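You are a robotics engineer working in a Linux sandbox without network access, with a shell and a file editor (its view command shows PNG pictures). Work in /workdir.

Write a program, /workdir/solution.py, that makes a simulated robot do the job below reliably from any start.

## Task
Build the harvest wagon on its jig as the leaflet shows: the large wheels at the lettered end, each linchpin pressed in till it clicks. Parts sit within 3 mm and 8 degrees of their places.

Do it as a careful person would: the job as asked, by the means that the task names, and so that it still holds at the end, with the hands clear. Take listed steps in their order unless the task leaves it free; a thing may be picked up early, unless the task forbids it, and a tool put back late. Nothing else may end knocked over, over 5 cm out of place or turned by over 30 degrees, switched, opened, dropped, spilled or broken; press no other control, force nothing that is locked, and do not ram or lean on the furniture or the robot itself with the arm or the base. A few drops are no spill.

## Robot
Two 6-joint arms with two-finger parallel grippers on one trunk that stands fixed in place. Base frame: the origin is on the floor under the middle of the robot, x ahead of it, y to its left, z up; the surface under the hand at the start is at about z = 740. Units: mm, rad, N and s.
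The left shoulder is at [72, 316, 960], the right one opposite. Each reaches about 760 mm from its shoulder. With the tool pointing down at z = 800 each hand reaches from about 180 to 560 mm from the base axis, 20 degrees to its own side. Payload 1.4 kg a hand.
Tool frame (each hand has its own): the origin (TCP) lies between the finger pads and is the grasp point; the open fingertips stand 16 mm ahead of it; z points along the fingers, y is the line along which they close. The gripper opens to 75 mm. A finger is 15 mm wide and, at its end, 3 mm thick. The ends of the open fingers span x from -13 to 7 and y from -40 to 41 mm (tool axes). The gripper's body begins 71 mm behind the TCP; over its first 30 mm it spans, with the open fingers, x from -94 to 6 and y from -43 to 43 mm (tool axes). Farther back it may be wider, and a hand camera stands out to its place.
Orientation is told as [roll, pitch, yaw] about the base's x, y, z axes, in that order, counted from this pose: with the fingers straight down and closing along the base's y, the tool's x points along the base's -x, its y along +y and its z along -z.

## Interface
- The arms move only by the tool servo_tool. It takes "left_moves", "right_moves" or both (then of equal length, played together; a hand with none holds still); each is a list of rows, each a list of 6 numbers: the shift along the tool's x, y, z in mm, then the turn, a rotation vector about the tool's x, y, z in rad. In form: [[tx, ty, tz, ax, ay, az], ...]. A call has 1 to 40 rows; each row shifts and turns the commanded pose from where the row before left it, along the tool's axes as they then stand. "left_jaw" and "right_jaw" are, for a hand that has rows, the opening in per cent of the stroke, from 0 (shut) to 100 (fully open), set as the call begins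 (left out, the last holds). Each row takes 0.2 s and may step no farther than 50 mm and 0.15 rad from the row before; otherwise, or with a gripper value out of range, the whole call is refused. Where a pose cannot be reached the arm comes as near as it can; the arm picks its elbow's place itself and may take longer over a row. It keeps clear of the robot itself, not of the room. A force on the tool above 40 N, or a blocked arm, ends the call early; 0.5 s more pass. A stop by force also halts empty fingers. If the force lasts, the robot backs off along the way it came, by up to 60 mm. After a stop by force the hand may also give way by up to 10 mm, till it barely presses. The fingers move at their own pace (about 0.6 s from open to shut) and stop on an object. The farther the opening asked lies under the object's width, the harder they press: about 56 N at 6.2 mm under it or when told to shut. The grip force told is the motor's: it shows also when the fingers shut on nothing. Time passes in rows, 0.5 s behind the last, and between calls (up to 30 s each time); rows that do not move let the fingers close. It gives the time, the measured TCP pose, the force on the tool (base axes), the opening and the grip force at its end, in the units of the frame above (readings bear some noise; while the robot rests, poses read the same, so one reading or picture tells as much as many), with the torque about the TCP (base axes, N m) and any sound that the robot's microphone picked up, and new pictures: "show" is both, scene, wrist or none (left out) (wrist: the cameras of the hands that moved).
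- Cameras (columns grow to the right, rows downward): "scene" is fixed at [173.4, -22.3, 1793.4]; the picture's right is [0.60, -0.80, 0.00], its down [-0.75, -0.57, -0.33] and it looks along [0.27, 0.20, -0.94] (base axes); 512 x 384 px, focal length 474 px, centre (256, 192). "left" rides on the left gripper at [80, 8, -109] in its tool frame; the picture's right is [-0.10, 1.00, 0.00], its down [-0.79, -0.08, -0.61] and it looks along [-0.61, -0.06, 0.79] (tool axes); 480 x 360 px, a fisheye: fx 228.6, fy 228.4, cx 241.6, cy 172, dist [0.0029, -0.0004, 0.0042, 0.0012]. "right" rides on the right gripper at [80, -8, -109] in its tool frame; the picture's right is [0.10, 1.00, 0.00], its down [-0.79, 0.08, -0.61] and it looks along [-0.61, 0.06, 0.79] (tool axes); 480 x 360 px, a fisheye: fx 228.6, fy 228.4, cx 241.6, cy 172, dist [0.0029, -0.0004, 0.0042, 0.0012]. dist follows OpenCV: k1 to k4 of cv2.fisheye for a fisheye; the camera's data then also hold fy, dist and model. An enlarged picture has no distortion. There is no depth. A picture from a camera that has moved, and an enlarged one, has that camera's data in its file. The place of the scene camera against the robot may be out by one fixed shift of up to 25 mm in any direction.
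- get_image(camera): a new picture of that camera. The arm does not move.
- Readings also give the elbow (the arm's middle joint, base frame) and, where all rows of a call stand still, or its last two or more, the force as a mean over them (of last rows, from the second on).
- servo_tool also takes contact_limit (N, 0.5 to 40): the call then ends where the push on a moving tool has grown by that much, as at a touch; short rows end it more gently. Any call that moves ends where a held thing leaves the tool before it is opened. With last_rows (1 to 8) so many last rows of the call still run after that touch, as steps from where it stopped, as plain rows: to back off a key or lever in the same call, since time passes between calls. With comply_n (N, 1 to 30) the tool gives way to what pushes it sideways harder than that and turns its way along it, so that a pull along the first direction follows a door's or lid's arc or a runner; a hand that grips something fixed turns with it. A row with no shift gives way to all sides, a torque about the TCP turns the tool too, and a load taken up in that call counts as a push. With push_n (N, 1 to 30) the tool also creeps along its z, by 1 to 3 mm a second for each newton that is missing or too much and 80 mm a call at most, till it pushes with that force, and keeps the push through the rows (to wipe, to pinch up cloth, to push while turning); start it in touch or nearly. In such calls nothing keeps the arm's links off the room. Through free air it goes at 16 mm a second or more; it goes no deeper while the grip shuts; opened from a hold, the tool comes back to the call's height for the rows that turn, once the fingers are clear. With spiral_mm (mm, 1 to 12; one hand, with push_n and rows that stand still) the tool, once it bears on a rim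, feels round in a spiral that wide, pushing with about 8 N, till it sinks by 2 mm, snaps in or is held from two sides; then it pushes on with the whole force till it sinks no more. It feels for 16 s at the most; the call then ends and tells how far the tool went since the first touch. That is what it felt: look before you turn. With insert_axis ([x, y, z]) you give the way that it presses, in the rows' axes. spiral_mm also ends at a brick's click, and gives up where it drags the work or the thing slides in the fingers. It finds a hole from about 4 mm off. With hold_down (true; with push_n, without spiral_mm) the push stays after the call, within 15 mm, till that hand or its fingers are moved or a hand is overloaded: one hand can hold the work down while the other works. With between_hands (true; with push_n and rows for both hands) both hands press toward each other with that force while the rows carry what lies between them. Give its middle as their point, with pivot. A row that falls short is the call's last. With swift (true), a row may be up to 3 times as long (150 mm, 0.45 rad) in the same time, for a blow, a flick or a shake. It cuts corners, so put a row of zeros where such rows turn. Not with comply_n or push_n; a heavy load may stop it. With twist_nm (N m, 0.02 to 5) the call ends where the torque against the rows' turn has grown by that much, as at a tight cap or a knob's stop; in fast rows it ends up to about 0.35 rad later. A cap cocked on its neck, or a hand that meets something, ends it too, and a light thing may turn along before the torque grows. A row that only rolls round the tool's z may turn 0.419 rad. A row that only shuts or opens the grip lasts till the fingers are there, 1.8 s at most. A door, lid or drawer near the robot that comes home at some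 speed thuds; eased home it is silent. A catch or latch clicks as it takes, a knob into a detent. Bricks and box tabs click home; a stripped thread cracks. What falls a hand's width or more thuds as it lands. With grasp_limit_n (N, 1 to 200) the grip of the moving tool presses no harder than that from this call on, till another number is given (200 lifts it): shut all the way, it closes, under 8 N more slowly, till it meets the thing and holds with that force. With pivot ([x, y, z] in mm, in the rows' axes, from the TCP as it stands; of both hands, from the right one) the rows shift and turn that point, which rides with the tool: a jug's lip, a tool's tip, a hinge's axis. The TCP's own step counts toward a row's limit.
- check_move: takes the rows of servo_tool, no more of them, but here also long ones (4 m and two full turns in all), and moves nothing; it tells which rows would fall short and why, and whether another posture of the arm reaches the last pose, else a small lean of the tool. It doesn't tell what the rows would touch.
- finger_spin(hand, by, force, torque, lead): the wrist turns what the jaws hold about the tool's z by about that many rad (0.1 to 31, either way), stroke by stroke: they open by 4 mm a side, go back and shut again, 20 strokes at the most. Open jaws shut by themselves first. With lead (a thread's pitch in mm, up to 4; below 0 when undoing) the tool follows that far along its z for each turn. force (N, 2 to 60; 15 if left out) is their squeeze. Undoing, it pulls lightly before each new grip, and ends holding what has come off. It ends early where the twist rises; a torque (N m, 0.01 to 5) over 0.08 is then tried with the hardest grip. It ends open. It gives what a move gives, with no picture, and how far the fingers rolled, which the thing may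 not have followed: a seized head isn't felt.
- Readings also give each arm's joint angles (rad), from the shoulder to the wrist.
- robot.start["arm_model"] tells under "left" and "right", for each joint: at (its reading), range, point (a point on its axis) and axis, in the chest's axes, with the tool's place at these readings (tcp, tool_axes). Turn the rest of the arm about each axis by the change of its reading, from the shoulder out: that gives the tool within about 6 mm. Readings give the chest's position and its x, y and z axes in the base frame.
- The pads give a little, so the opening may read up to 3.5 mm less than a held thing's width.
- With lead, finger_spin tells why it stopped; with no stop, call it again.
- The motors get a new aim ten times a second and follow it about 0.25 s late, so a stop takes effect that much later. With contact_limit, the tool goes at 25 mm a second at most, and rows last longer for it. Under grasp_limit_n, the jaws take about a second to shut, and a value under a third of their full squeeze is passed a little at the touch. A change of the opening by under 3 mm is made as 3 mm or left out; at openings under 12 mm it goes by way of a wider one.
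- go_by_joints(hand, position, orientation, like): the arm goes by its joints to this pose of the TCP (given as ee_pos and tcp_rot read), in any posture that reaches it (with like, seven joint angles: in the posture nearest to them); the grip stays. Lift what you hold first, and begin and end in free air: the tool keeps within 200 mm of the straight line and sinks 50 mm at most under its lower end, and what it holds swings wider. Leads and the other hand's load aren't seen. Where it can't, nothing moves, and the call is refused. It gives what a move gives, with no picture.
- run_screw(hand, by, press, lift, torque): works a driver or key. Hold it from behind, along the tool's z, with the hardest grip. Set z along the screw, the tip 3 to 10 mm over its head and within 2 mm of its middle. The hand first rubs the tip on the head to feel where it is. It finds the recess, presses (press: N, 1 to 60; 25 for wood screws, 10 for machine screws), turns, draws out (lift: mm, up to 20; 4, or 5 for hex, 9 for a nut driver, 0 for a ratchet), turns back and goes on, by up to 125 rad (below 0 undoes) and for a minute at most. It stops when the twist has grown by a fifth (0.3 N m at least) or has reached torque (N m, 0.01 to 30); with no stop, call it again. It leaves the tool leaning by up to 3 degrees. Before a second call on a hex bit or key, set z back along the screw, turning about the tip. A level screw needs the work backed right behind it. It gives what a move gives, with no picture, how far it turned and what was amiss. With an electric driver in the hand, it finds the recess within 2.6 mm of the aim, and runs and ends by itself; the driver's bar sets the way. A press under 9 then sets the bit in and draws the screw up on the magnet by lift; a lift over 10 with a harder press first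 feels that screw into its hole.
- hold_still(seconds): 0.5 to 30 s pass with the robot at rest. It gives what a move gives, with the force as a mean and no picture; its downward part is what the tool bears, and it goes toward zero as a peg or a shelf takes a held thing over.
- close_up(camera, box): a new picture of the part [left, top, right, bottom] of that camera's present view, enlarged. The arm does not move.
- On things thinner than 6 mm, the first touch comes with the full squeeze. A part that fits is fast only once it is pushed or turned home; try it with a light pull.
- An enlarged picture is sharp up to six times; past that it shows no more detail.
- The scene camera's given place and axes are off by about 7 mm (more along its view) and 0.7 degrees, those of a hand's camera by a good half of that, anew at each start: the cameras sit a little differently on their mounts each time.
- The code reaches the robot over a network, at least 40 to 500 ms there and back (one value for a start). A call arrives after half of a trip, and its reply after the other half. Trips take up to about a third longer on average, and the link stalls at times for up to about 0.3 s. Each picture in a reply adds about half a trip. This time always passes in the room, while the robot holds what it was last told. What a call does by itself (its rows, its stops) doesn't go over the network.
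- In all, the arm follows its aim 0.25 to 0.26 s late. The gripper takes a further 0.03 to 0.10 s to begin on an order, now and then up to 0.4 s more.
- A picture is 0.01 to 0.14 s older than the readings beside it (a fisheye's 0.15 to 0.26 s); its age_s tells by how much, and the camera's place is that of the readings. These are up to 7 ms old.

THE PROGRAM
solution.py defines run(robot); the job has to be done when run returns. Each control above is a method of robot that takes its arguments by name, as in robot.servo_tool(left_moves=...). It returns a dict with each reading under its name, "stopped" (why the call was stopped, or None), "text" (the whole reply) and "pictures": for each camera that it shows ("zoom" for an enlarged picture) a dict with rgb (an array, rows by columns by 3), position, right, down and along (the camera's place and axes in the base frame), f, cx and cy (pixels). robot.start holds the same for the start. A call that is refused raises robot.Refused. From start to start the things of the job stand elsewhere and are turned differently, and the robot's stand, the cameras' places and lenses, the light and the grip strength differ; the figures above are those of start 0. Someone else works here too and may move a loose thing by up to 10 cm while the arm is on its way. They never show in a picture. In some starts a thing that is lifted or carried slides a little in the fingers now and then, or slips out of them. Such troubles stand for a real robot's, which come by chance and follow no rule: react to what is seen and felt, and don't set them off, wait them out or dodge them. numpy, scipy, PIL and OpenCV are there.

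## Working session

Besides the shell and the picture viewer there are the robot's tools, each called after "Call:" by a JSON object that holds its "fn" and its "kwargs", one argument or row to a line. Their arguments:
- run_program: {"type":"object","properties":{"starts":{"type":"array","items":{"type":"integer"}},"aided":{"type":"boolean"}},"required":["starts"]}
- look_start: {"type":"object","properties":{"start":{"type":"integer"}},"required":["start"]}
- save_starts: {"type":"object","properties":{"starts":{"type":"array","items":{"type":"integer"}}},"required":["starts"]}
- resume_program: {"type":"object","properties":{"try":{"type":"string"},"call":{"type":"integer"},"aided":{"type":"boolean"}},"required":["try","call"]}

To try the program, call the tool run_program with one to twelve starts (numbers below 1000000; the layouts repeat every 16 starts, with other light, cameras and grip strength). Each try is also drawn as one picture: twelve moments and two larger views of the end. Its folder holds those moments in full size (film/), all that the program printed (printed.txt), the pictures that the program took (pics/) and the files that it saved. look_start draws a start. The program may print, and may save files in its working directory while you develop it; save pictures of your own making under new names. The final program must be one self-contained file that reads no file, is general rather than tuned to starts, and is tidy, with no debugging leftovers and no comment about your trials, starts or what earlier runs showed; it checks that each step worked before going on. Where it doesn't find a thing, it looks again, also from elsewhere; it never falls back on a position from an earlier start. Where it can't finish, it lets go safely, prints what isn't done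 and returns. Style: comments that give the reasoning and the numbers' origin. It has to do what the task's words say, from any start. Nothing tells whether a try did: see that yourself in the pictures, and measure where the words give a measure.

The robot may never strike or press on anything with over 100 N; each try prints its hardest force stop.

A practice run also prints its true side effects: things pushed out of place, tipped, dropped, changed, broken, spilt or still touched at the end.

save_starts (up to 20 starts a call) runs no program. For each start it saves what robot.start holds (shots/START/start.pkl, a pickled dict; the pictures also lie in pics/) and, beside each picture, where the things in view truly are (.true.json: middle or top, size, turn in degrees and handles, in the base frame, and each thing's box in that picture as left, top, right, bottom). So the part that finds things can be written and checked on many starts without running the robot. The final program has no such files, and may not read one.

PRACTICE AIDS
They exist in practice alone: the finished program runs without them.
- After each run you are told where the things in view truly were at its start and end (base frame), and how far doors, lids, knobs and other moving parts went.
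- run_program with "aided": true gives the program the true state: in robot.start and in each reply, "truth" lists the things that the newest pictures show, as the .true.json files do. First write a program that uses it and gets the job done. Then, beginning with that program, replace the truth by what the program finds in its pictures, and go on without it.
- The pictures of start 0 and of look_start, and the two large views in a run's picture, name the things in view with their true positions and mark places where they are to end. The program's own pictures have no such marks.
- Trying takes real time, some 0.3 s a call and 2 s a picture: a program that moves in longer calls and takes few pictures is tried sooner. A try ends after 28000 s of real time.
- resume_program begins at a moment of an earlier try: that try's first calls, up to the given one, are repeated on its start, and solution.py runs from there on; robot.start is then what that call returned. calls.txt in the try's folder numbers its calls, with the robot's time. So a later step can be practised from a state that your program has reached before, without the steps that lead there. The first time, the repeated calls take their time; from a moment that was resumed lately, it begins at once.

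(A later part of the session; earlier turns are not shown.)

```bash
cd /workdir/src; cat kin.py plan.py
```

```text
"""Builds the harvest wagon on its jig, in the leaflet's order: large wheels, their linchpins, small wheels, their
linchpins, pumpkin, stake sides.

The wagon fixes the world frame. Every part is a small solid model whose edges are fitted to the pictures, and the
fits of the wagon calibrate both arms. Grasps and paths are planned against these models; the last millimetres are
steered by the hand's camera, and each step is checked by eye, by touch or by ear. Units: mm, rad, N.
"""
import functools
import itertools

import cv2
import numpy as np
from scipy.sparse.csgraph import dijkstra
from scipy.spatial import ConvexHull
from scipy.spatial.distance import cdist
from scipy.spatial.transform import Rotation


# ---------------------------------------------------------------------------------------------------- geometry

X, Y, Z = np.eye(3)
QUARTER = np.pi / 2
TABLE = 740.0                       # the table's top; the calibration takes up any difference
DOWN = np.diag([-1.0, 1.0, -1.0])   # the tool's axes at roll = pitch = yaw = 0


class Trouble(Exception):
    """A step did not go as planned; the caller looks again and tries anew."""


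def length(v):
    return float(np.sqrt(np.dot(v, v)))


def unit(v):
    return np.asarray(v, float) / length(v)


def rot(v):
    angle = length(v)
    K = np.array([[0, -v[2], v[1]], [v[2], 0, -v[0]], [-v[1], v[0], 0]])
    if angle < 1e-9:
        return np.eye(3) + K
    return np.eye(3) + np.sin(angle) / angle * K + (1 - np.cos(angle)) / angle ** 2 * K @ K


def rotvec(R):
    return Rotation.from_matrix(R).as_rotvec()


def pose(R=np.eye(3), at=(0, 0, 0)):
    T = np.eye(4)
    T[:3, :3], T[:3, 3] = R, at
    return T


def shift(by):
    return pose(at=by)


def turn(axis, degrees):
    return pose(rot(axis * np.radians(degrees)))


def inv(T):
    return pose(T[:3, :3].T, -T[:3, :3].T @ T[:3, 3])


def apply(T, points):
    """Points by one pose, or one point by a stack of poses."""
    return np.asarray(points, float) @ np.swapaxes(T[..., :3, :3], -1, -2) + T[..., :3, 3]


def motion(twist, centre):
    """The rigid motion that shifts `centre` by twist[:3] and turns about it by twist[3:]."""
    R = rot(twist[3:])
    return pose(R, centre + twist[:3] - R @ centre)


def twist_of(M, centre):
    return np.r_[apply(M, centre) - centre, rotvec(M[:3, :3])]


def between(A, B, mm, rad):
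    """Poses on the straight way from A (left out) to B, at most mm and rad apart."""
    twist = twist_of(B @ inv(A), A[:3, 3])
    n = int(np.ceil(max(length(twist[:3]) / mm, length(twist[3:]) / rad, 1e-6)))
    return [motion(twist * (i + 1) / n, A[:3, 3]) @ A for i in range(n)]


def swing(a, b):
    """The shortest rotation that takes direction a to direction b."""
    axis = np.cross(a, b)
    return rot(axis / (length(axis) + 1e-12) * np.arctan2(length(axis), np.dot(a, b)))


# -------------------------------------------------------------------------------------------------- kinematics
# Link lengths and ranges are those of robot.start["arm_model"]. Its third joint is fixed and left out here.

SHOULDER = {'left': np.array([60.0, 300.0, 960.0]), 'right': np.array([60.0, -300.0, 960.0])}
SENSE = {'left': np.array([-1, 1, 1, 1, -1, -1.0]), 'right': np.ones(6)}
UPPER_ARM, FOREARM, WRIST_LINK = 264.0, np.array([245.0, 0, 60]), 74.0
WRIST = np.array([44.0, 0, 166.3])  # from the wrist's centre to the TCP, in the tool's axes
# The ranges stop short of a straight elbow and of the wrist's two singular ends.
LOWEST = np.array([-1.9, -1.45, 0.42, -1.536, 0.25, -2.059])
HIGHEST = np.array([1.9, 2.0, 3.0, 1.536, 2.89, 2.059])


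def chain(side, q):
    """A point on each joint's axis, the axes, and the tool's pose."""
    s = SENSE[side]
    R = rot(Z * q[0] * s[0])
    points, axes = [SHOULDER[side]], [Z * s[0]]
    for link, angle in (((20, 0, 0), q[1]), (UPPER_ARM * Z, q[2] - QUARTER), (FOREARM, q[3] - QUARTER)):
        points.append(points[-1] + R @ link)
        axes.append(R[:, 1])
        R = R @ rot(Y * angle)
    points += 2 * [points[-1] - WRIST_LINK * R[:, 2]]
    axes.append(-R[:, 0] * s[4])
    R = R @ rot(-X * s[4] * (q[4] - QUARTER))
    axes.append(-R[:, 2] * s[5])
    R = R @ rot(-Z * s[5] * q[5]) @ DOWN
    return np.array(points), np.array(axes), pose(R, points[-1] + R @ WRIST)


def forward(side, q):
    return chain(side, q)[2]


def backward(side, T):
    """Joint angles (elbow up) for one pose or a stack of them; out of reach, the elbow comes out straight."""
    s = SENSE[side]
    x, y, z = np.moveaxis(T[..., :3, 3] - T[..., :3, :3] @ WRIST - SHOULDER[side], -1, 0)
    heading = np.arctan2(y, x)
    N, cos, sin = T[..., :3, :3] @ DOWN, np.cos(heading)[..., None], np.sin(heading)[..., None]
    ahead, across = cos * N[..., 0, :] + sin * N[..., 1, :], cos * N[..., 1, :] - sin * N[..., 0, :]
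    pitch = np.arctan2(ahead[..., 2], N[..., 2, 2])
    roll = -np.arcsin(np.clip(across[..., 2], -1, 1))
    spin = np.arctan2(across[..., 0], across[..., 1])
    r, h = np.hypot(x, y) - 20 + WRIST_LINK * np.sin(pitch), z + WRIST_LINK * np.cos(pitch)
    fore = length(FOREARM)
    bend = np.arccos(np.clip((r * r + h * h - UPPER_ARM ** 2 - fore ** 2) / (2 * UPPER_ARM * fore), -1, 1))
    lift = np.arctan2(r, h) - np.arctan2(fore * np.sin(bend), UPPER_ARM + fore * np.cos(bend))
    elbow = bend + np.arctan2(FOREARM[2], FOREARM[0])
    flex = (pitch - lift - elbow + 2 * np.pi) % (2 * np.pi) - np.pi
    return np.stack([heading * s[0], lift, elbow, flex, QUARTER - roll * s[4], -spin * s[5]], -1)


def room(q):
    """How far the joints are from the nearest end of their ranges."""
    return np.minimum(q - LOWEST, HIGHEST - q).min(-1)


# ---------------------------------------------------------------------------------------------------- planning

MARGIN = 18.0     # kept on long ways, where the arm trails and is known to a few millimetres only
STAND_OFF = 45.0  # a hand comes in and backs out by this much along its fingers
LIFT = 40.0
PASSES = 2        # the most handovers for one part
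STIFF_ENOUGH = 3.0   # mm/N. Pressing takes up to 34 N, and an arm whose aim leads by 125 mm counts as blocked.
GAZE = unit((-0.29, 0, 0.96))   # from the camera, in the tool's axes: near the picture's middle, clear of the fingers


def strain(hand, T):
    """How awkward each of a stack of tool poses is for the arm; infinite where it can't take them."""
    spare, lowest = room(hand.joints_for(T)), (T[..., 2, :3] @ PALM_CORNERS.T).min(-1) + T[..., 2, 3]
    return np.where((spare > 0.06) & (lowest > TABLE), 0.1 / np.maximum(spare, 0.06) + 1.5 * (1 + T[..., 2, 2]), np.inf)


def give(hand, T):
    """By how many mm the arm's aim has to lead for each newton with which its fingertips bear down."""
    q = hand.joints_for(T)
    J = hand.jacobian(q, apply(forward(hand.side, q), TIP))[:3]
    return length(J @ (J[2] / STIFFNESS)) / 1000


def in_sight(camera, points, bodies, beyond):
    """The share of the points that the camera sees past the bodies, with so many mm free behind them."""
    rays = points - camera[:3, 3]
    distance = np.linalg.norm(rays, axis=1)
    return np.mean(cast(bodies, camera[:3, 3], rays / distance[:, None], -1e4)[0] > distance + beyond)


def cheapest(cost, most):
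    """The indices of the finite costs, in rising order."""
    order = np.argsort(cost, axis=None)[:most]
    return [np.unravel_index(i, cost.shape) for i in order if np.isfinite(cost.flat[i])]


def attitudes(most_lean):
    """Tool orientations all round, the fingers leaning up to that many degrees from straight down."""
    leans = [rot(np.radians((a, b, 0))) for a, b in itertools.product(range(-90, 91, 15), repeat=2)
             if np.hypot(a, b) <= most_lean]
    return np.array([pose(R @ rot(Z * np.radians(yaw)) @ DOWN) for R in leans for yaw in range(0, 360, 20)])


def parking(hand):
    """A tool pose out to the hand's own side, away from the other's work."""
    y = hand.cell.wagon[1, 3]
    return pose(DOWN, (250, np.clip(y + 370, 300, 520) if hand.side == 'left' else min(y - 420, -300), 1010))


def backed(T):
    return T @ shift(-STAND_OFF * Z)


def lifted(T):
    return shift(LIFT * Z) @ T


def aside(hand, T):
    return shift(np.sign(SHOULDER[hand.side][1]) * 90 * Y) @ T


class Space:
    """What one hand has to keep clear of. The other arm is taken as it stands, or with the tool pose given."""

    def __init__(self, hand, other_at=None, without=None, berth=0.0):
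        cell, other = hand.cell, hand.cell.other(hand)
        self.hand, self.berth = hand, berth
        self.bodies = cell.bodies(hand.held, without) + cell.surroundings()
        self.other = other.bodies(None if other_at is None else other.joints_for(other_at))

    def clearance(self, q, opening, loaded=False):
        balls = self.hand.balls(q, opening)
        if loaded and self.hand.held:
            balls = np.vstack([balls, carried(self.hand.tool_at(q) @ self.hand.grip, self.hand.held.kind.balls)])
        return min(gap(balls, self.bodies), gap(balls, self.other) - self.berth)

    def allows(self, poses, opening, margin=2.0):
        """Whether the hand can go straight through these poses. The first is the tightest and is tried first."""
        way = poses[:1]
        for T in poses[1:]:
            way += between(way[-1], T, 14, 0.2)
        joints = (self.hand.joints_for(T) for T in way)
        return all(room(q) > 0.02 and self.clearance(q, opening) > margin for q in joints)

    def route(self, goal, opening):
        """Joint readings that lead to `goal` by straight ways in joint space, round all that is in the way.

        Of a net of likely waypoints the shortest way is tried, and its first blocked leg is struck out.
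        """
        hand = self.hand
        ends = [hand.q, goal]
        tips = [hand.tool_at(q) for q in ends]
        tight = [self.clearance(q, opening, True) for q in ends]

        def free(q):
            # An end may lie nearer to something than the margin; from there the way has to draw off.
            at = hand.tool_at(q)[:3, 3]
            need = min([MARGIN] + [c - 2 + length(at - T[:3, 3]) / 8 for c, T in zip(tight, tips)])
            return room(q) > -0.05 and self.clearance(q, opening, True) >= need

        @functools.cache
        def passable(i, j):
            a, b = nodes[i], nodes[j]
            return all(map(free, np.linspace(a, b, int(np.abs(b - a) @ (500, 500, 450, 250, 180, 100) / 25) + 3)))

        nodes = ends
        if passable(0, 1):
            return [goal]
        random = np.random.default_rng(0)
        vias = [hand.joints_for(shift(way) @ T) for T in tips for way in
                (50 * Z, 110 * Z, 170 * Z, -60 * T[:3, 2], 100 * Z - 70 * X, *random.normal((0, 0, 40), 50, (12, 3)))]
        vias += [hand.joints_for(aside(hand, T)) for T in tips]
        vias += [ends[0] + (goal - ends[0]) * random.random() + random.normal((0, -0.3, 0, 0, 0, 0), 0.35)
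                 for _ in range(50)]
        nodes = ends + [q for q in vias if room(q) > 0 and free(q)]
        far = cdist(*2 * [np.array(nodes) * (1, 1, 1, 0.5, 0.5, 0.3)]) + 0.15
        for _ in range(600):
            onward = dijkstra(far, indices=1, return_predecessors=True)[1]
            if onward[0] < 0:
                break
            way = [0]
            while way[-1] != 1:
                way.append(onward[way[-1]])
            legs = sorted((min(leg), max(leg)) for leg in zip(way, way[1:]))
            blocked = next((leg for leg in legs if not passable(*leg)), None)
            if not blocked:
                return [nodes[i] for i in way[1:]]
            far[blocked] = far[blocked[::-1]] = np.inf
        raise Trouble(f'the {hand.side} arm finds no free way')


def viewpoints(hand, target, distances, margin):
    """Tool poses from which the hand's camera looks at `target`, the easiest first."""
    space = Space(hand)
    poses = np.concatenate([shift(target) @ attitudes(45) @ shift(-hand.mount[:3, 3] - d * GAZE) for d in distances])
    cost = strain(hand, poses)
    return (poses[i] for i in cheapest(cost, 600) if space.allows([poses[i]], 75, margin))


class Place:
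    """Where a part is to end: it goes in along `way` and is `depth` mm in when it is home.

    A push down outside the keel would tip the wagon off its jig. So for such a place the hand of the far side
    bears on one of the spots `counter`, which lie just within the keel's far edge.
    """

    def __init__(self, wagon, name, kind, T, way, depth, counter=()):
        self.name, self.kind, self.pose, self.way, self.depth = name, kind, wagon @ T, wagon[:3, :3] @ way, depth
        self.counter, self.on_left = [apply(wagon, spot) for spot in counter], T[1, 3] > 0
        self.thing = None

    def short_of(self, T, mm):
        return shift(-mm * self.way) @ T

    def across(self, v):
        return v - (v @ self.way) * self.way

    def miss(self, thing, home):
        """How far the thing's leading end is off the way in (a vector), and how far short of home it is."""
        nose = thing.kind.nose(home, self.way)
        v = apply(thing.pose, nose) - apply(home, nose)
        say('   miss', self.across(v), 'short', round(-v @ self.way, 2), 'tilt', np.degrees(rotvec((thing.pose @ inv(home))[:3, :3])))  #D
        return self.across(v), -v @ self.way

    def lane(self, T):
        """From the tool's pose at home back to the mouth, to where the hand arrives."""
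        mouth = self.short_of(T, self.depth + 5)
        return [T, mouth, shift(25 * Z) @ mouth]


class Plan:
    """The ways to bring a part to its place: straight from where it lies, or passed from hand to hand.

    A lying pin has to be turned upright, and one arm may reach a part while only the other reaches its place.
    """

    def __init__(self, cell, thing, place):
        self.cell, self.thing, self.place, self.kind, self.grasps = cell, thing, place, place.kind, place.kind.grasps
        self.tools = self.kind.alike[:, None] @ np.array([grasp.tool for grasp in self.grasps])
        self.spaces = {hand: Space(hand, parking(cell.other(hand)), thing) for hand in cell.hands}
        self.at_place, self.holder, self.rehearsed = dict(self.spaces), None, {}
        self.own = np.array([grasp.cost for grasp in self.grasps])
        if place.counter:
            self.holder, placer = cell.hands[::-1] if place.on_left else cell.hands
            self.at_place = {placer: self.steadying(placer)}
        # Two hands can hold a part at once if they take it far enough apart, or round a wide part.
        points, widths = (np.array([getattr(grasp, key) for grasp in self.grasps]) for key in ('point', 'width'))
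        apart = np.where((cdist(points, points) > 15) | (widths > 30) | (widths > 30)[:, None], 0, np.inf)
        # onward[n]: for each hand and grasp, the least cost of all that follows with n handovers to come.
        self.onward = [{hand: self.own + [self.placing(hand, grasp.tool, grasp.release, 2.5)[0] for grasp in self.grasps]
                        for hand in cell.hands}]
        for _ in range(PASSES):
            self.onward.append({hand: self.own + (apart + self.onward[-1][cell.other(hand)]).min(1) for hand in cell.hands})

    # ---- at the place

    def steadying(self, placer):
        """Sets the holder's pose, with its shut fingertips on the wagon, and the grasp and pose for pressing the pin.

        The holder keeps its bulk away from above the place, and its camera on it. Gives the room left to the placer.
        """
        holder, place = self.holder, self.place
        poses = np.concatenate([shift(spot) @ attitudes(50) @ shift(-TIP) for spot in place.counter])
        apart = [np.linalg.norm((apply(poses, s.centre) - place.pose[:3, 3])[:, :2], axis=1) for s in PALM]
        pin = apply(place.short_of(place.pose, place.depth + 6), self.kind.balls[:, :3])
        cost = strain(holder, poses) - np.minimum(np.min(apart, 0), 170) / 70
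        for i in cheapest(cost, 3000):
            T, camera = poses[i], poses[i] @ holder.mount
            if (give(holder, T) < STIFF_ENOUGH and unit(pin[0] - camera[:3, 3]) @ camera[:3, 2] > 0.7
                    and in_sight(camera, pin, gripper(T, 0), 0) > 0.9
                    and self.spaces[holder].allows([shift(10 * Z) @ T, lifted(T)], 0, 5)):
                space = Space(placer, T, self.thing, berth=10)
                self.holding, self.pressing = T, self.press_grasp(space)
                if self.pressing:
                    return space
        raise Trouble(f'the {holder.side} hand cannot hold the wagon down')

    def press_grasp(self, space):
        poses = self.place.pose @ self.tools
        for i, g in cheapest(strain(space.hand, poses) + self.own + 3 * (1 + poses[..., 2, 2]), 150):
            T, grasp = poses[i, g], self.grasps[g]
            if give(space.hand, T) < STIFF_ENOUGH and space.allows([T, backed(shift(8 * Z) @ T)], grasp.opening):
                return grasp, self.tools[i, g]

    def placing(self, hand, tool, opening, margin):
        """The cost and the tool's pose at home, for a tool that has this pose in the part's frame."""
        if hand is not self.holder:
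            poses, space = self.place.pose @ self.kind.alike @ tool, self.at_place[hand]
            cost = np.maximum(strain(hand, poses), strain(hand, self.place.short_of(poses, self.place.depth)))
            for i in cheapest(cost, 96):
                if all(space.allows(way, opening, margin) for way in ([poses[i], backed(poses[i])], self.place.lane(poses[i]))):
                    return cost[i], poses[i]
        return np.inf, None

    # ---- on the table

    def picking(self, passes, at):
        """How to take the thing from the pose `at`, so that so many handovers bring it home (None: take it anyhow).

        Gives the cost, the hand, the grasp, the tool's pose in the thing's frame and the opening; or None.
        """
        hands, poses = self.cell.hands, at @ self.tools
        widths = np.array([grasp.width for grasp in self.grasps])
        digs = apply(poses, TIP)[..., 2] - np.abs(poses[..., 2, 1]) * (widths / 2 + 4) < TABLE
        cost = np.array([strain(hand, poses) + np.where(digs, np.inf, 0)
                         + (self.own if passes is None else self.onward[passes][hand]) for hand in hands])
        for h, i, g in cheapest(cost, 1500):
            T, hand, grasp, space = poses[i, g], hands[h], self.grasps[g], self.spaces[hands[h]]
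            opening = next((o for o in (grasp.opening, grasp.width + 4)
                            if all(space.allows([T, P], o, 1.5) for P in (backed(T), lifted(T)))), None)
            if (opening and in_sight(T @ shift(-15 * Z) @ hand.mount, apply(at, self.near(i, grasp)), space.bodies, -1) > 0.5
                    and (passes is None or self.leads_home(hand, g, passes))):
                return cost[h, i, g], hand, grasp, self.tools[i, g], opening

    def near(self, i, grasp):
        """The points of the thing that a camera has to see for this grasp."""
        points = apply(self.kind.alike[i], self.kind.balls[:, :3])
        return points[np.linalg.norm(self.kind.balls[:, :3] - grasp.point, axis=1) < grasp.width / 2 + 7]

    def resting(self, hand):
        """A tool pose that lays the held thing on a free spot, best one from which a way leads home."""
        space, balls = self.spaces[hand], self.kind.balls
        # The table's front edge is about 235 mm before the wagon's middle.
        spots = [apply(self.cell.wagon, (x, y, 0)) for x in range(-195, 120, 25) for y in range(-330, 300, 25)]
        spots = [spot for spot in spots if gap(np.r_[spot + 30 * Z, self.kind.shape.radius][None], self.cell.bodies(self.thing)) > 12]
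        turns = np.concatenate([attitudes(60), [turn(Z, yaw) @ pose(hand.tool[:3, :3]) for yaw in range(0, 360, 20)]])
        centre = apply(turns @ hand.grip, self.kind.shape.centre)
        height = centre[:, 2] - (balls[:, :3] @ (turns @ hand.grip)[:, 2, :3].T + (turns @ hand.grip)[:, 2, 3]).min(0)
        turns[:, :3, 3] = np.outer(height + 0.5, Z) - centre
        poses = np.array([shift(spot) @ turns for spot in spots])
        cost = strain(hand, poses) + height + np.abs(poses[..., 1, 3]) / 200   # flat, and between the two arms
        free = (poses[i] for i in cheapest(cost, 4000) if space.allows([poses[i], backed(poses[i])], hand.grasp.release, 1.5))
        free = list(itertools.islice(free, 200))[::20]
        if not free:
            raise Trouble(f'there is no free spot for the {self.kind.name}')
        return next((T for T in free if any(self.picking(n, T @ hand.grip) for n in range(PASSES + 1))), free[0])

    # ---- from hand to hand

    def leads_home(self, hand, g, passes):
        if passes and (hand, g, passes) not in self.rehearsed:
            self.rehearsed[hand, g, passes] = self.meeting(hand, self.grasps[g], inv(self.grasps[g].tool), passes)
        return not passes or self.rehearsed[hand, g, passes] is not None

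    def meeting(self, giver, grasp, grip, passes):
        """The giver's pose, and the taker's grasp and pose in the thing's frame, for the first of so many handovers."""
        taker = self.cell.other(giver)
        spins = np.arange(0, len(self.tools), 2 if self.kind.round else 1)
        useful = np.isfinite(self.onward[passes - 1][taker])
        giving = gripper(np.eye(4), grasp.release)

        def fits(i, g):
            """The fingers pass each other, coming and going, and the taker sees its aim with no black finger behind."""
            T, balls = grip @ self.tools[i, g], gripper_balls(self.grasps[g].opening)
            points = apply(grip, self.near(i, self.grasps[g]))
            return (all(in_sight(T @ shift(-mm * Z) @ taker.mount, points, giving, 300) > 0.45 for mm in (8, STAND_OFF))
                    and all(gap(carried(M, balls), giving) > 3 for mm in (0, 10, 25, STAND_OFF)
                            for M in (T @ shift(-mm * Z), shift(mm * Z) @ T)))

        pairs = [(i, g) for g in np.nonzero(useful)[0] for i in spins if fits(i, g)]
        if not pairs:
            return None
        i, g = np.transpose(pairs)
        relative, x = grip @ self.tools[i, g], self.cell.wagon[0, 3]
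        for spot in ((max(x - 130, 370), 0, 880), (max(x - 130, 370), 0, 940), (max(x - 60, 420), 0, 980)):
            poses = shift(spot) @ attitudes(75) @ shift(-PINCH * Z)
            poses = poses[np.isfinite(strain(giver, poses))]
            cost = strain(giver, poses)[:, None] + strain(taker, poses[:, None] @ relative) + self.onward[passes - 1][taker][g]
            for n, in cheapest(cost.min(0), 60):
                for k, in cheapest(cost[:, n], 12):
                    if self.can_meet(giver, poses[k], grasp.release, grip, poses[k] @ relative[n], self.grasps[g[n]].opening):
                        if self.leads_home(taker, g[n], passes - 1):
                            return poses[k], self.grasps[g[n]], self.tools[i[n], g[n]]
                        break

    def can_meet(self, giver, G, release, grip, T, opening):
        taker = self.cell.other(giver)
        # The robot guards its hands against each other by its readings, so they have to be apart there as well.
        as_read = [forward(hand.side, hand.joints_for(P)) for hand, P in ((giver, G), (taker, T))]
        balls, giving = gripper_balls(opening), gripper(as_read[0], release)
        if any(gap(carried(M, balls), giving) < 3 for mm in (0, 10, 25)
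               for M in (as_read[1] @ shift(-mm * Z), shift(mm * as_read[0][:3, 2]) @ as_read[1])):
            return False
        for hand, P, other, width in ((taker, T, G, opening), (giver, G, T, release)):
            # Neither hand may be caught behind the other: each can back out and then draw off to its own side.
            space = Space(hand, other, self.thing)
            if not (space.allows([backed(P), aside(hand, backed(P))], width, 0.7 * MARGIN) and space.allows([P, backed(P)], width)):
                return False
        space = self.spaces[giver]
        return min(space.clearance(giver.joints_for(G), release), gap(carried(G @ grip, self.kind.balls), space.bodies)) > MARGIN
```

```bash
cd /workdir/src; cat job.py hand.py
```

```text
# ----------------------------------------------------------------------------------------------------- the job

def places(wagon):
    """The leaflet's steps, in order."""
    steps, sides = [], (('left', 1), ('right', -1))
    for kind, end in ((LARGE, 'rear'), (SMALL, 'front')):
        x, z = AXLES[kind.name]
        steps += [(f'{end} {side} wheel', kind, shift((x, s * WHEEL_HOME, z)) @ ON_AXLE, -s * Y,
                   AXLE_END + HUB - WHEEL_HOME) for side, s in sides]
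        steps += [(f'{end} {side} linchpin', PIN, shift((x, s * PIN_HOLE, z + AXLE_RADIUS)), -Z, 13,
                   [(k * x, s * (3 - KEEL), BED_TOP) for k in (-0.6, -0.25, 0.25)]) for side, s in sides]
    steps.append(('pumpkin', PUMPKIN, shift(BED_TOP * Z), -Z, 14.5))
    steps += [(f'{side} stake side', SIDE, shift((0, s * SOCKETS[1], BED_TOP - 13.4)), -Z, 13.4) for side, s in sides]
    return [Place(wagon, *step) for step in steps]


# What a camera misjudges is distance, so a part that misses its hole is tried again this much farther off (mm).
TRIALS = (0, 0, 1.2, -1.2, 0, 2.4, -2.4, 0.6, -0.6, 1.8, -1.8, 3.2, -3.2)


class Job(Cell):

    # ---- getting about

    def travel(self, hand, T, opening=None):
        hand.correct(inv(hand.trim))
        if opening is not None and opening < hand.opening - 3:
            hand.jaws(opening)
        hand.follow(Space(hand).route(hand.joints_for(T), max(hand.opening, opening or 0)), opening)

    def park(self, hand):
        if length(hand.tool[:3, 3] - parking(hand)[:3, 3]) > 30:
            self.travel(hand, parking(hand))

    # ---- getting ready

    def prepare(self):
        scene = Eye(self.robot, 'scene', None)
        self.find_wagon(scene.lens)
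        if self.wagon is None:
            self.uncover_wagon(scene)
        self.find_leaflet(scene.lens)
        for hand in self.hands:
            self.park(hand)
        picture = scene.wide()   # now that no arm is in its way
        self.find_wagon(picture)
        self.find_leaflet(picture)
        for hand in self.hands:
            self.measure(hand)
            self.park(hand)
        picture.camera = self.base @ picture.told
        self.sight_wagon([picture], (15, 15, 15, 0.012, 0.012, 0.012), 25)
        self.scene_camera = picture.camera
        self.find_leaflet(picture)
        self.search()

    def uncover_wagon(self, scene):
        """An arm may hide the wagon. Both draw up and back to their shoulders, and all three cameras look."""
        for inward in (0, 25, -25):
            for hand in self.hands:
                T, y = hand.tool, 1.1 * SHOULDER[hand.side][1]
                hand.glide(shift(max(980 - T[2, 3], 0) * Z) @ T, shift((250, y, 1010)) @ turn(Z, -np.sign(y) * inward) @ pose(DOWN),
                           step=30)
            for eye in [scene] + [hand.eye() for hand in self.hands]:
                self.find_wagon(eye.wide())
                if self.wagon is not None:
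                    return
        raise Trouble('the wagon was not found')

    def measure(self, hand):
        """Looks at the wagon from postures as unlike as may be, since the joints' readings are some degrees off."""
        centre, visited, tips = apply(self.wagon, 50 * Z), [], []
        for _ in range(10):
            choice = np.array(list(itertools.islice(viewpoints(hand, centre, (340, 410, 480), 29), 150)))
            weights = (2, 2, 2, 1, 1, 0.5)
            novelty = cdist(hand.joints_for(choice) * weights, np.reshape(visited, (-1, 6)) * weights).min(1, initial=9)
            self.travel(hand, choice[novelty.argmax()], 75)
            hand.shake(size=0.6)
            visited.append(hand.q)
            wide = hand.eye().wide()
            fit = self.sight_wagon([wide], (20, 20, 20, 0.05, 0.05, 0.05), 25 if len(tips) > 1 else 60)
            if fit:
                hand.correct(inv(fit.motion))
                fit = self.sight_wagon([wide, hand.eye().zoom(centre, 280)], (10, 10, 10, 0.03, 0.03, 0.03), 0)
                hand.correct(inv(hand.trim))
            if fit:
                self.sightings.append((hand, hand.q, wide.camera, fit.covariance))
                tips.append(hand.view_fingertips())
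                done = len(tips) >= 4 and hand.place_camera(tips)
                self.calibrate()
                self.survey(Eye(self.robot, hand.side, wide.camera), wide)
                if done:
                    return
        raise Trouble(f'the {hand.side} arm could not be calibrated')

    def search(self):
        if self.missing():
            eye = Eye(self.robot, 'scene', self.scene_camera)
            self.survey(eye, eye.wide())

    # ---- looking closely

    def look_at(self, hand, thing, search):
        """Refits a thing that the hand is about to take, and tells how far it was off. The hand's error is in that."""
        picture = hand.eye().zoom(thing.centre, 2 * (thing.kind.shape.radius + search) + 10)
        fit = Fit([picture], [thing.body], self.scenery(thing), thing.centre, (6, 6, 3, 0.03, 0.03, 0.1), search=search,
                  rounds=(8, 5, 3, 1.5))
        if fit.agreement < 0.45:
            raise Trouble(f'the {thing.kind.name} is not where it was')
        thing.pose = fit.motion @ thing.pose

    def check_grip(self, hand, pictures):
        """Fits the held thing. The pads fix it along their closing line; it can slide and turn between them."""
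        thing = hand.held
        fit = Fit(pictures, [thing.body], self.scenery(thing), apply(thing.pose, hand.point),
                  (2, 0.4, 2, 0.02, 0.1, 0.02), hand.tool[:3, :3], search=4, rounds=(8, 5, 3, 1.5))
        if fit.count < 12 or fit.agreement < 0.45:
            return
        hand.grip = inv(hand.tool) @ fit.motion @ thing.pose
        hand.carry()
        say('   grip', apply(hand.grip, hand.point), np.degrees(rotvec((hand.grip @ hand.nominal)[:3, :3])))  #D

    def look_in(self, hand, spot, search, witness=None):
        """One view of both the wagon and the held part, so that the camera's own errors cancel.

        A single view tells distance to 2 mm only; the camera of a `witness` hand adds what is missing.
        """
        eye, thing = hand.eye(), hand.held
        pictures = [eye.wide()]
        if thing:
            pictures.append(eye.zoom((spot + thing.centre) / 2, 2 * thing.kind.shape.radius + 40))
        fit = Fit(pictures, [(WAGON, self.wagon)], self.scenery(WAGON), spot, (4, 4, 4, 0.02, 0.02, 0.02), search=search,
                  rounds=(8, 5, 3, 1.5))
        if fit.agreement < 0.5:
            raise Trouble('the wagon is not seen well enough')
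        hand.correct(inv(fit.motion))
        if thing:
            pictures[1].camera = hand.tool @ hand.mount
            if witness and witness.eye().sees(thing.centre):
                self.look_in(witness, spot, search)
                pictures.append(witness.eye().zoom(thing.centre, 60))
            self.check_grip(hand, pictures[1:])

    # ---- taking and passing on

    def close_on(self, hand, thing, grasp, tool):
        hand.settle(thing.pose @ tool, 1.3, 0.6)
        say('   at', twist_of(inv(thing.pose @ tool) @ hand.tool, PINCH * Z))  #D
        hand.jaws(0)
        say('   opening', hand.opening, grasp.width)  #D
        if not grasp.width - 4 < hand.opening < grasp.width + 2:
            raise Trouble(f'the fingers missed the {thing.kind.name}')
        hand.hold(thing, grasp, tool)

    def pick(self, plan):
        thing = plan.thing
        hand, grasp, tool = plan.picking()
        say('pick', thing.kind.name, thing.centre, hand.side, 'lean', np.degrees(np.arccos(-(thing.pose @ tool)[2, 2])).round(), grasp.point, grasp.width)  #D
        self.park(self.other(hand))
        self.travel(hand, backed(thing.pose @ tool), grasp.opening)
        hand.shake()
        self.look_at(hand, thing, 10)
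        hand.settle(thing.pose @ tool @ shift(-15 * Z))
        self.look_at(hand, thing, 3)
        self.close_on(hand, thing, grasp, tool)
        hand.glide(lifted(hand.tool))
        self.check_grip(hand, [hand.eye().zoom(thing.centre, 2 * thing.kind.shape.radius + 20)])
        return hand

    def line_up(self, giver, taker, search):
        """The taker looks at the thing and the giver at the taker's fingertips: each view gives the other's depth."""
        thing, spread = giver.held, np.diag([3.0, 3, 3, 0.01, 0.01, 0.01]) ** 2
        picture = taker.eye().zoom(thing.centre, 2 * (thing.kind.shape.radius + search) + 10)
        fit = Fit([picture], [thing.body], self.scenery(thing), thing.centre, spread, search=search, rounds=(8, 5, 3, 1.5))
        if fit.agreement > 0.45:
            taker.correct(inv(fit.motion))
            spread = fit.covariance + spread / 100
        elif search > 10:
            raise Trouble(f'the {taker.side} hand does not see the {thing.kind.name}')
        if search < 10 and thing.kind is PIN:
            bodies = taker.bodies(fingers=TIPS)
            fit = Fit([giver.eye().zoom(apply(taker.tool, PINCH * Z), 60)], bodies[:2], self.scenery(taker) + bodies[2:],
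                      thing.centre, spread, search=search, rounds=(8, 5, 3, 1.5))
            if fit.agreement > 0.6 and fit.count > 15:
                taker.correct(fit.motion)

    def hand_over(self, plan, giver):
        thing, taker = plan.thing, self.other(giver)
        G, grasp, tool = plan.meeting(giver)
        say('hand over', G[:3, 3], 'leans', [np.degrees(np.arccos(-T[2, 2])).round() for T in (G, G @ giver.grip @ tool)], grasp.point, grasp.width)  #D
        self.park(taker)
        self.travel(giver, G)
        giver.shake()
        self.check_grip(giver, [giver.eye().zoom(thing.centre, 2 * thing.kind.shape.radius + 20)])
        self.travel(taker, backed(thing.pose @ tool), grasp.opening)
        taker.shake()
        for mm, search in ((STAND_OFF, 12), (22, 4), (8, 2)):
            if mm < STAND_OFF:
                taker.settle(thing.pose @ tool @ shift(-mm * Z))
            self.line_up(giver, taker, search)
        self.close_on(taker, thing, grasp, tool)
        giver.held = None
        giver.jaws(giver.grasp.release)
        giver.glide(backed(giver.tool))
        self.park(giver)
        self.check_grip(taker, [taker.eye().zoom(thing.centre, 2 * thing.kind.shape.radius + 20)])
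        return taker

    # ---- putting in place

    def steady(self, hand, T):
        """Sets the shut fingertips on the wagon and leaves them bearing on it."""
        spot = apply(T, TIP)
        say('steady', hand.side, apply(inv(self.wagon), spot), 'lean', np.degrees(np.arccos(-T[2, 2])).round())  #D
        self.travel(hand, lifted(T), 0)
        hand.shake()
        self.look_in(hand, spot, 8)
        hand.settle(shift(6 * Z) @ T, 2.0)
        hand.creep([shift(-2 * Z) @ T], 1.5)
        self.bear(hand, 7)

    def bear(self, hand, force):
        hand.press(apply(hand.tool, TIP), -force * Z)
        say('   bear', force, apply(inv(self.wagon) @ hand.tool, TIP), 'force', hand.force)  #D

    def insert(self, plan, hand, T):
        place, thing, holder = plan.place, plan.thing, plan.holder
        home = T @ hand.grip
        spot = apply(place.short_of(home, place.depth), thing.kind.nose(home, place.way))
        say('insert', place.name, hand.side, 'lean', np.degrees(np.arccos(-T[2, 2])).round(), 'q', hand.joints_for(T))  #D

        def tool(short):
            return place.short_of(home, short) @ inv(hand.grip)

        self.travel(hand, place.lane(T)[-1])
        if holder:
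            self.steady(holder, plan.holding)
        hand.shake()
        self.look_in(hand, spot, 8)
        for trial in TRIALS:
            hand.settle(tool(place.depth + 6))
            self.look_in(hand, spot, 2, holder)
            place.miss(thing, home)  #D
            offset = shift(trial * unit(place.across(spot - (hand.tool @ hand.mount)[:3, 3])))
            hand.creep([offset @ tool(place.depth + 3), offset @ tool(place.depth - 9)], 0.6)
            place.miss(thing, home)  #D
            self.look_in(hand, spot, 3)
            off, short = place.miss(thing, home)
            if short < place.depth - 3 and length(off) < 2.5 + abs(trial) / 2:
                hand.correct(shift(-off))   # the hole now tells where the part is
                hand.creep([tool(0)], 2)
                if self.press_home(plan, hand, home, spot):
                    break
            say('   NOT IN')  #D
            hand.glide(place.short_of(hand.tool, place.depth + 7 - place.miss(thing, home)[1]), step=4)
        else:
            raise Trouble(f'the {place.name} does not go in')
        hand.jaws(hand.grasp.release)
        hand.held, thing.mounted, place.thing = None, True, thing
        hand.glide(backed(hand.tool))
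        self.look_at(hand, thing, 3)
        place.miss(thing, home)  #D
        thing.pose = home
        if holder:
            holder.relax()
            holder.glide(lifted(holder.tool))

    def press_home(self, plan, hand, home, spot):
        """A pin is pressed harder and harder till it clicks; the other parts need only be seen to be home."""
        place, thing, holder, clicks = plan.place, plan.thing, plan.holder, self.clicks
        for force in range(6, 31, 3) if holder else (4, 8):
            if holder:
                self.bear(holder, force + 4)
            hand.press(thing.centre, force * place.way)
            off, short = place.miss(thing, home)
            if self.clicks > clicks or short < -4 or length(off) > 4:
                break
        hand.relax()
        if holder:
            self.bear(holder, 7)
            return self.clicks > clicks
        self.look_in(hand, spot, 2)
        off, short = place.miss(thing, home)
        return length(off) < 2.5 and short < 2

    def choose(self, place):
        """The plan and the pick for the part that needs the fewest handovers; among those, the nearest and easiest."""
        plans = [Plan(self, thing, place) for thing in self.all_of(place.kind) if not thing.mounted]
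        for passes in (*range(PASSES + 1), None):
            options = [(plan, pick) for plan in plans if (pick := plan.picking(passes, plan.thing.pose))]
            if options:
                return min(options, key=lambda o: o[1][0] + length(o[0].thing.centre - place.pose[:3, 3]) / 100)
        raise Trouble(f'no {place.kind.name} can be reached')


# ---------------------------------------------------------------------------------------------------- the arms

STIFFNESS = np.array([80, 80, 80, 10, 10, 10.0])      # N m/rad, from the joints' lag when pressing on the table
DITHER = np.array([10, 15, 17, 15, 13, 10]) / 1000    # rad; about twice the lag that friction leaves
SIGNS = np.array(list(itertools.product((1,), *5 * [(1, -1)])))
HAND_MASS_CENTRE = np.array([-44.0, 0, -90])
# An arm's errors in rad: six joint offsets, six sags for a metre of the hand's lever, three tilts of the camera.
# The sags are those of this kind of arm, measured by its camera; the calibration refines all fifteen.
USUAL_ERRORS = np.r_[np.zeros(6), 0, 0.026, 0.005, 0.058, 0.058, 0, np.zeros(3)]
ERROR_SPREAD = np.r_[np.full(6, 0.04), 1e-4, 0.012, 0.012, 0.03, 0.03, 1e-4, np.full(3, 0.008)]
LINK_RADIUS = 42.0
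KNOB = np.array([1.15 * unit(v) for v in itertools.product((-1, 0, 1), repeat=3) if any(v)])   # holds a unit ball


class Eye:
    """A camera where it stands now. Its pictures hold for as long as nothing moves."""

    def __init__(self, robot, name, camera):
        self.robot, self.name = robot, name
        self.lens = Picture(robot.start['pictures'][name], camera)

    def sees(self, point):
        return self.lens.inside(self.lens.project(point), 10)[0]

    def wide(self):
        return Picture(self.robot.get_image(camera=self.name)['pictures'][self.name], self.lens.camera)

    def zoom(self, point, size):
        """An enlarged picture, `size` mm across at that point; beyond six times or 5 px/mm it would tell no more."""
        lens = self.lens
        width = np.clip(max(size, 96) * lens.scale(point), lens.size[0] / 6, 240)
        half = np.array([width, width if lens.fisheye else 0.75 * width]) / 2
        middle = np.clip(lens.project(point)[0], half, lens.size - half)
        reply = self.robot.close_up(camera=self.name, box=[int(v) for v in np.r_[middle - half, middle + half]])
        return Picture(reply['pictures']['zoom'], lens.camera)


class Hand:
    """One arm with its gripper and camera. `q` are the joints as read, `tool` is where the TCP truly is."""

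    def __init__(self, cell, side):
        self.cell, self.robot, self.side = cell, cell.robot, side
        self.errors = USUAL_ERRORS
        self.trim = np.eye(4)            # what the last look added to that; it holds near where it was taken
        self.held = self.grip = None     # the thing in the fingers and its pose in the tool's frame
        self.grasp = None
        self.read(self.robot.start)
        self.rest()
        self.seat = inv(forward(side, self.q)) @ Picture(self.robot.start['pictures'][side]).told

    def read(self, reply):
        def value(name):
            return reply[f'{self.side}_{name}']

        R = Rotation.from_euler('xyz', value('tcp_rot')).as_matrix() @ DOWN
        self.q = backward(self.side, pose(R, value('ee_pos')))
        self.opening, self.force = value('opening'), np.array(value('ft_force'))

    def rest(self):
        """At the start and after a stop the robot's commanded pose is the measured one."""
        self.aim, self.lead, self.command = self.q, np.zeros(6), forward(self.side, self.q)

    # ---- where it is

    def levers(self, q):
        points, axes, T = chain(self.side, q)
        return (np.cross(apply(T, HAND_MASS_CENTRE) - points, -Z) * axes).sum(1) / 1000

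    def bend(self, q):
        """By how much the true joint angles differ from the readings q."""
        return self.errors[:6] + self.errors[6:12] * self.levers(q)

    def tool_at(self, q):
        return self.trim @ self.cell.base @ forward(self.side, q + self.bend(q))

    @property
    def tool(self):
        return self.tool_at(self.q)

    @property
    def mount(self):
        """The camera's pose on the tool. It is tilted about the fingertips, which so keep their place in its view."""
        return motion(np.r_[0, 0, 0, self.errors[12:]], PINCH * Z) @ self.seat

    def joints_for(self, T):
        """The readings at which the tool truly has this pose. For a stack of poses the sag is taken as it is now."""
        q = backward(self.side, inv(self.trim @ self.cell.base) @ T)
        return q - self.bend(q - self.errors[:6] if q.ndim == 1 else self.q)

    def jacobian(self, q, centre):
        """The twist about `centre` for a radian of each joint."""
        points, axes, _ = chain(self.side, q)
        return np.c_[np.cross(axes, centre - points), axes].T

    def links(self, q):
        """The ends of the upper arm, of the forearm and of the roll motor, which sticks out ahead of the wrist."""
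        points, axes, _ = chain(self.side, q + self.bend(self.q))
        motor = points[4] - 70 * axes[4] * SENSE[self.side][4]
        return apply(self.cell.base, [points[1:3], points[2:4], [points[4], motor]])

    def balls(self, q, opening):
        """The gripper and the links beyond the elbow, as the planner tests them against the room."""
        centres = np.vstack([np.linspace(*ends, n) for ends, n in zip(self.links(q)[1:], (8, 3))])
        return np.vstack([carried(self.tool_at(q), gripper_balls(opening)), np.insert(centres, 3, LINK_RADIUS, 1)])

    def bodies(self, q=None, fingers=FINGERS):
        q = self.q if q is None else q
        links = Shape([Solid((ends[:, None] + LINK_RADIUS * KNOB).reshape(-1, 3)) for ends in self.links(q)])
        return gripper(self.tool_at(q), self.opening, fingers) + [(links, np.eye(4))]

    def eye(self):
        return Eye(self.robot, self.side, self.tool @ self.mount)

    def view_fingertips(self):
        return Eye(self.robot, self.side, self.seat).zoom(PINCH * Z, 110)

    def place_camera(self, pictures):
        """Corrects the camera's place on the hand by pictures of the open fingertips. Tells whether they were seen."""
        fit = Fit(pictures, gripper(np.eye(4), self.opening, TIPS)[:2], [], PINCH * Z, (6, 6, 6, 0.003, 0.003, 0.003),
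                  search=8, rounds=(8, 5, 3, 2))
        if fit.agreement > 0.6:
            self.seat = inv(fit.motion) @ self.seat
        return fit.agreement > 0.6

    def correct(self, by):
        """Takes in that the hand truly lies this motion away from where it was believed to be."""
        self.trim = by @ self.trim
        self.carry()

    def carry(self):
        if self.held:
            self.held.pose = self.tool @ self.grip

    def hold(self, thing, grasp, tool):
        """Closing centres the thing and squares it to the pads, so it lies much as planned."""
        self.held, self.grasp, self.grip = thing, grasp, inv(tool)
        self.point = apply(tool @ inv(grasp.tool), grasp.point)
        self.nominal = tool  #D
        self.carry()

    # ---- how it moves

    def play(self, aims, opening=None, **options):
        """Sends the joints' aims as rows of servo_tool. Gives the reply; a stop or a shortfall is Trouble."""
        rows = []
        for q in aims:
            for T in between(self.command, forward(self.side, q), 49, 0.149):   # a row's limits: 50 mm, 0.15 rad
                # The robot takes rows to 0.1 mm; rounding them here keeps count of its commanded pose.
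                step = inv(self.command) @ T
                by, about = step[:3, 3].round(1), rotvec(step[:3, :3]).round(4)
                rows.append([*by.tolist(), *about.tolist()])
                self.command = self.command @ pose(rot(about), by)
        if opening is not None:
            options[f'{self.side}_jaw'] = float(np.clip(opening / 0.75, 0, 100))
        for i in range(0, len(rows), 40):
            reply = self.robot.servo_tool(**{f'{self.side}_moves': rows[i:i + 40]}, **options)
            self.cell.read(reply)
            if reply['stopped'] or 'out of reach' in reply['text']:
                self.rest()
                raise Trouble(f"the {self.side} arm stopped: {reply['stopped'] or 'out of reach'}")
        self.aim = aims[-1]
        return reply

    def jaws(self, opening, **options):
        """Three still rows give the fingers their 0.6 s."""
        return self.play([self.aim] * 3, opening, **options)

    def follow(self, joints, opening=None):
        """Goes through these readings in turn, at about 200 mm/s."""
        aims = [self.aim]
        for q in joints:
            start, goal = aims[-1], q + self.lead
            way = length(forward(self.side, goal)[:3, 3] - forward(self.side, start)[:3, 3])
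            aims += list(np.linspace(start, goal, int(max(way / 35, np.abs(goal - start).max() / 0.11)) + 2)[1:])
            aims.append(goal)   # a still row, so that the corner isn't cut
        self.play(aims[1:], opening)

    def line(self, poses, step):
        """The aims for straight ways through these poses, `step` mm a row."""
        way = [self.tool]
        for T in poses:
            way += between(way[-1], T, step, step / 100)
        joints = [self.joints_for(T) for T in way[1:]]
        if room(np.array(joints)).min() < -0.05:
            raise Trouble(f'the {self.side} arm cannot reach that far')
        return [q + self.lead for q in joints]

    def glide(self, *poses, step=10, opening=None):
        return self.play(self.line(poses, step), opening)

    def dither(self):
        """A swing of every joint, with the signs that move the fingertips least."""
        J = self.jacobian(self.q, apply(forward(self.side, self.q), PINCH * Z))[:3]
        return min(DITHER * SIGNS, key=lambda swing_: length(J @ swing_))

    def shake(self, before=(), size=1.0):
        """Friction lets the joints stick up to 10 mrad short; a fading shake leaves each in the middle of that band."""
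        aim, dither, n = before[-1] if len(before) else self.aim, size * self.dither(), 2 * int(8 * size)
        self.play(list(before) + [aim + dither * (1 - i / n) * (-1) ** i for i in range(n + 1)])

    def settle(self, T, within=1.3, size=1.0):
        """Goes there as exactly as the readings allow; a third of what is still missing is added to the aim's lead."""
        aims, goal = self.line([T], 10), self.joints_for(T)
        for _ in range(2):
            self.shake(aims, size)
            self.lead = np.clip(self.lead + 0.35 * (goal - self.q), -0.04, 0.04)
            say('      settle', apply(self.tool, PINCH * Z) - apply(T, PINCH * Z), 'lead', (self.lead * 1e3).round(1))  #D
            if length(apply(self.tool, PINCH * Z) - apply(T, PINCH * Z)) < within:
                break
            aims = [goal + self.lead]

    def creep(self, poses, step):
        """Goes through these poses, `step` mm a row, shaking lightly all the way so that chamfers can guide the part."""
        aims, dither = self.line(poses, step), 0.5 * self.dither()
        self.shake([q + dither * (-1) ** i for i, q in enumerate(aims[:-1])] + aims[-1:], 0.5)

    def relax(self):
        """Takes all push off: the aim returns to where the joints are."""
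        self.shake(list(np.linspace(self.aim, self.q + self.lead, 4)[1:]), 0.4)

    def press(self, point, force):
        """Bears on `point` with this force vector: each joint's aim leads by just the torque that it takes.

        Shifting the aim straight ahead instead would twist the soft wrist as well. Gives the reply.
        """
        torque = force @ self.jacobian(self.q + self.bend(self.q), apply(inv(self.trim @ self.cell.base), point))[:3] / 1000
        goal = self.q + self.lead + torque / STIFFNESS
        return self.play(list(np.linspace(self.aim, goal, int(np.abs(goal - self.aim).max() / 0.04) + 2)[1:]))
```

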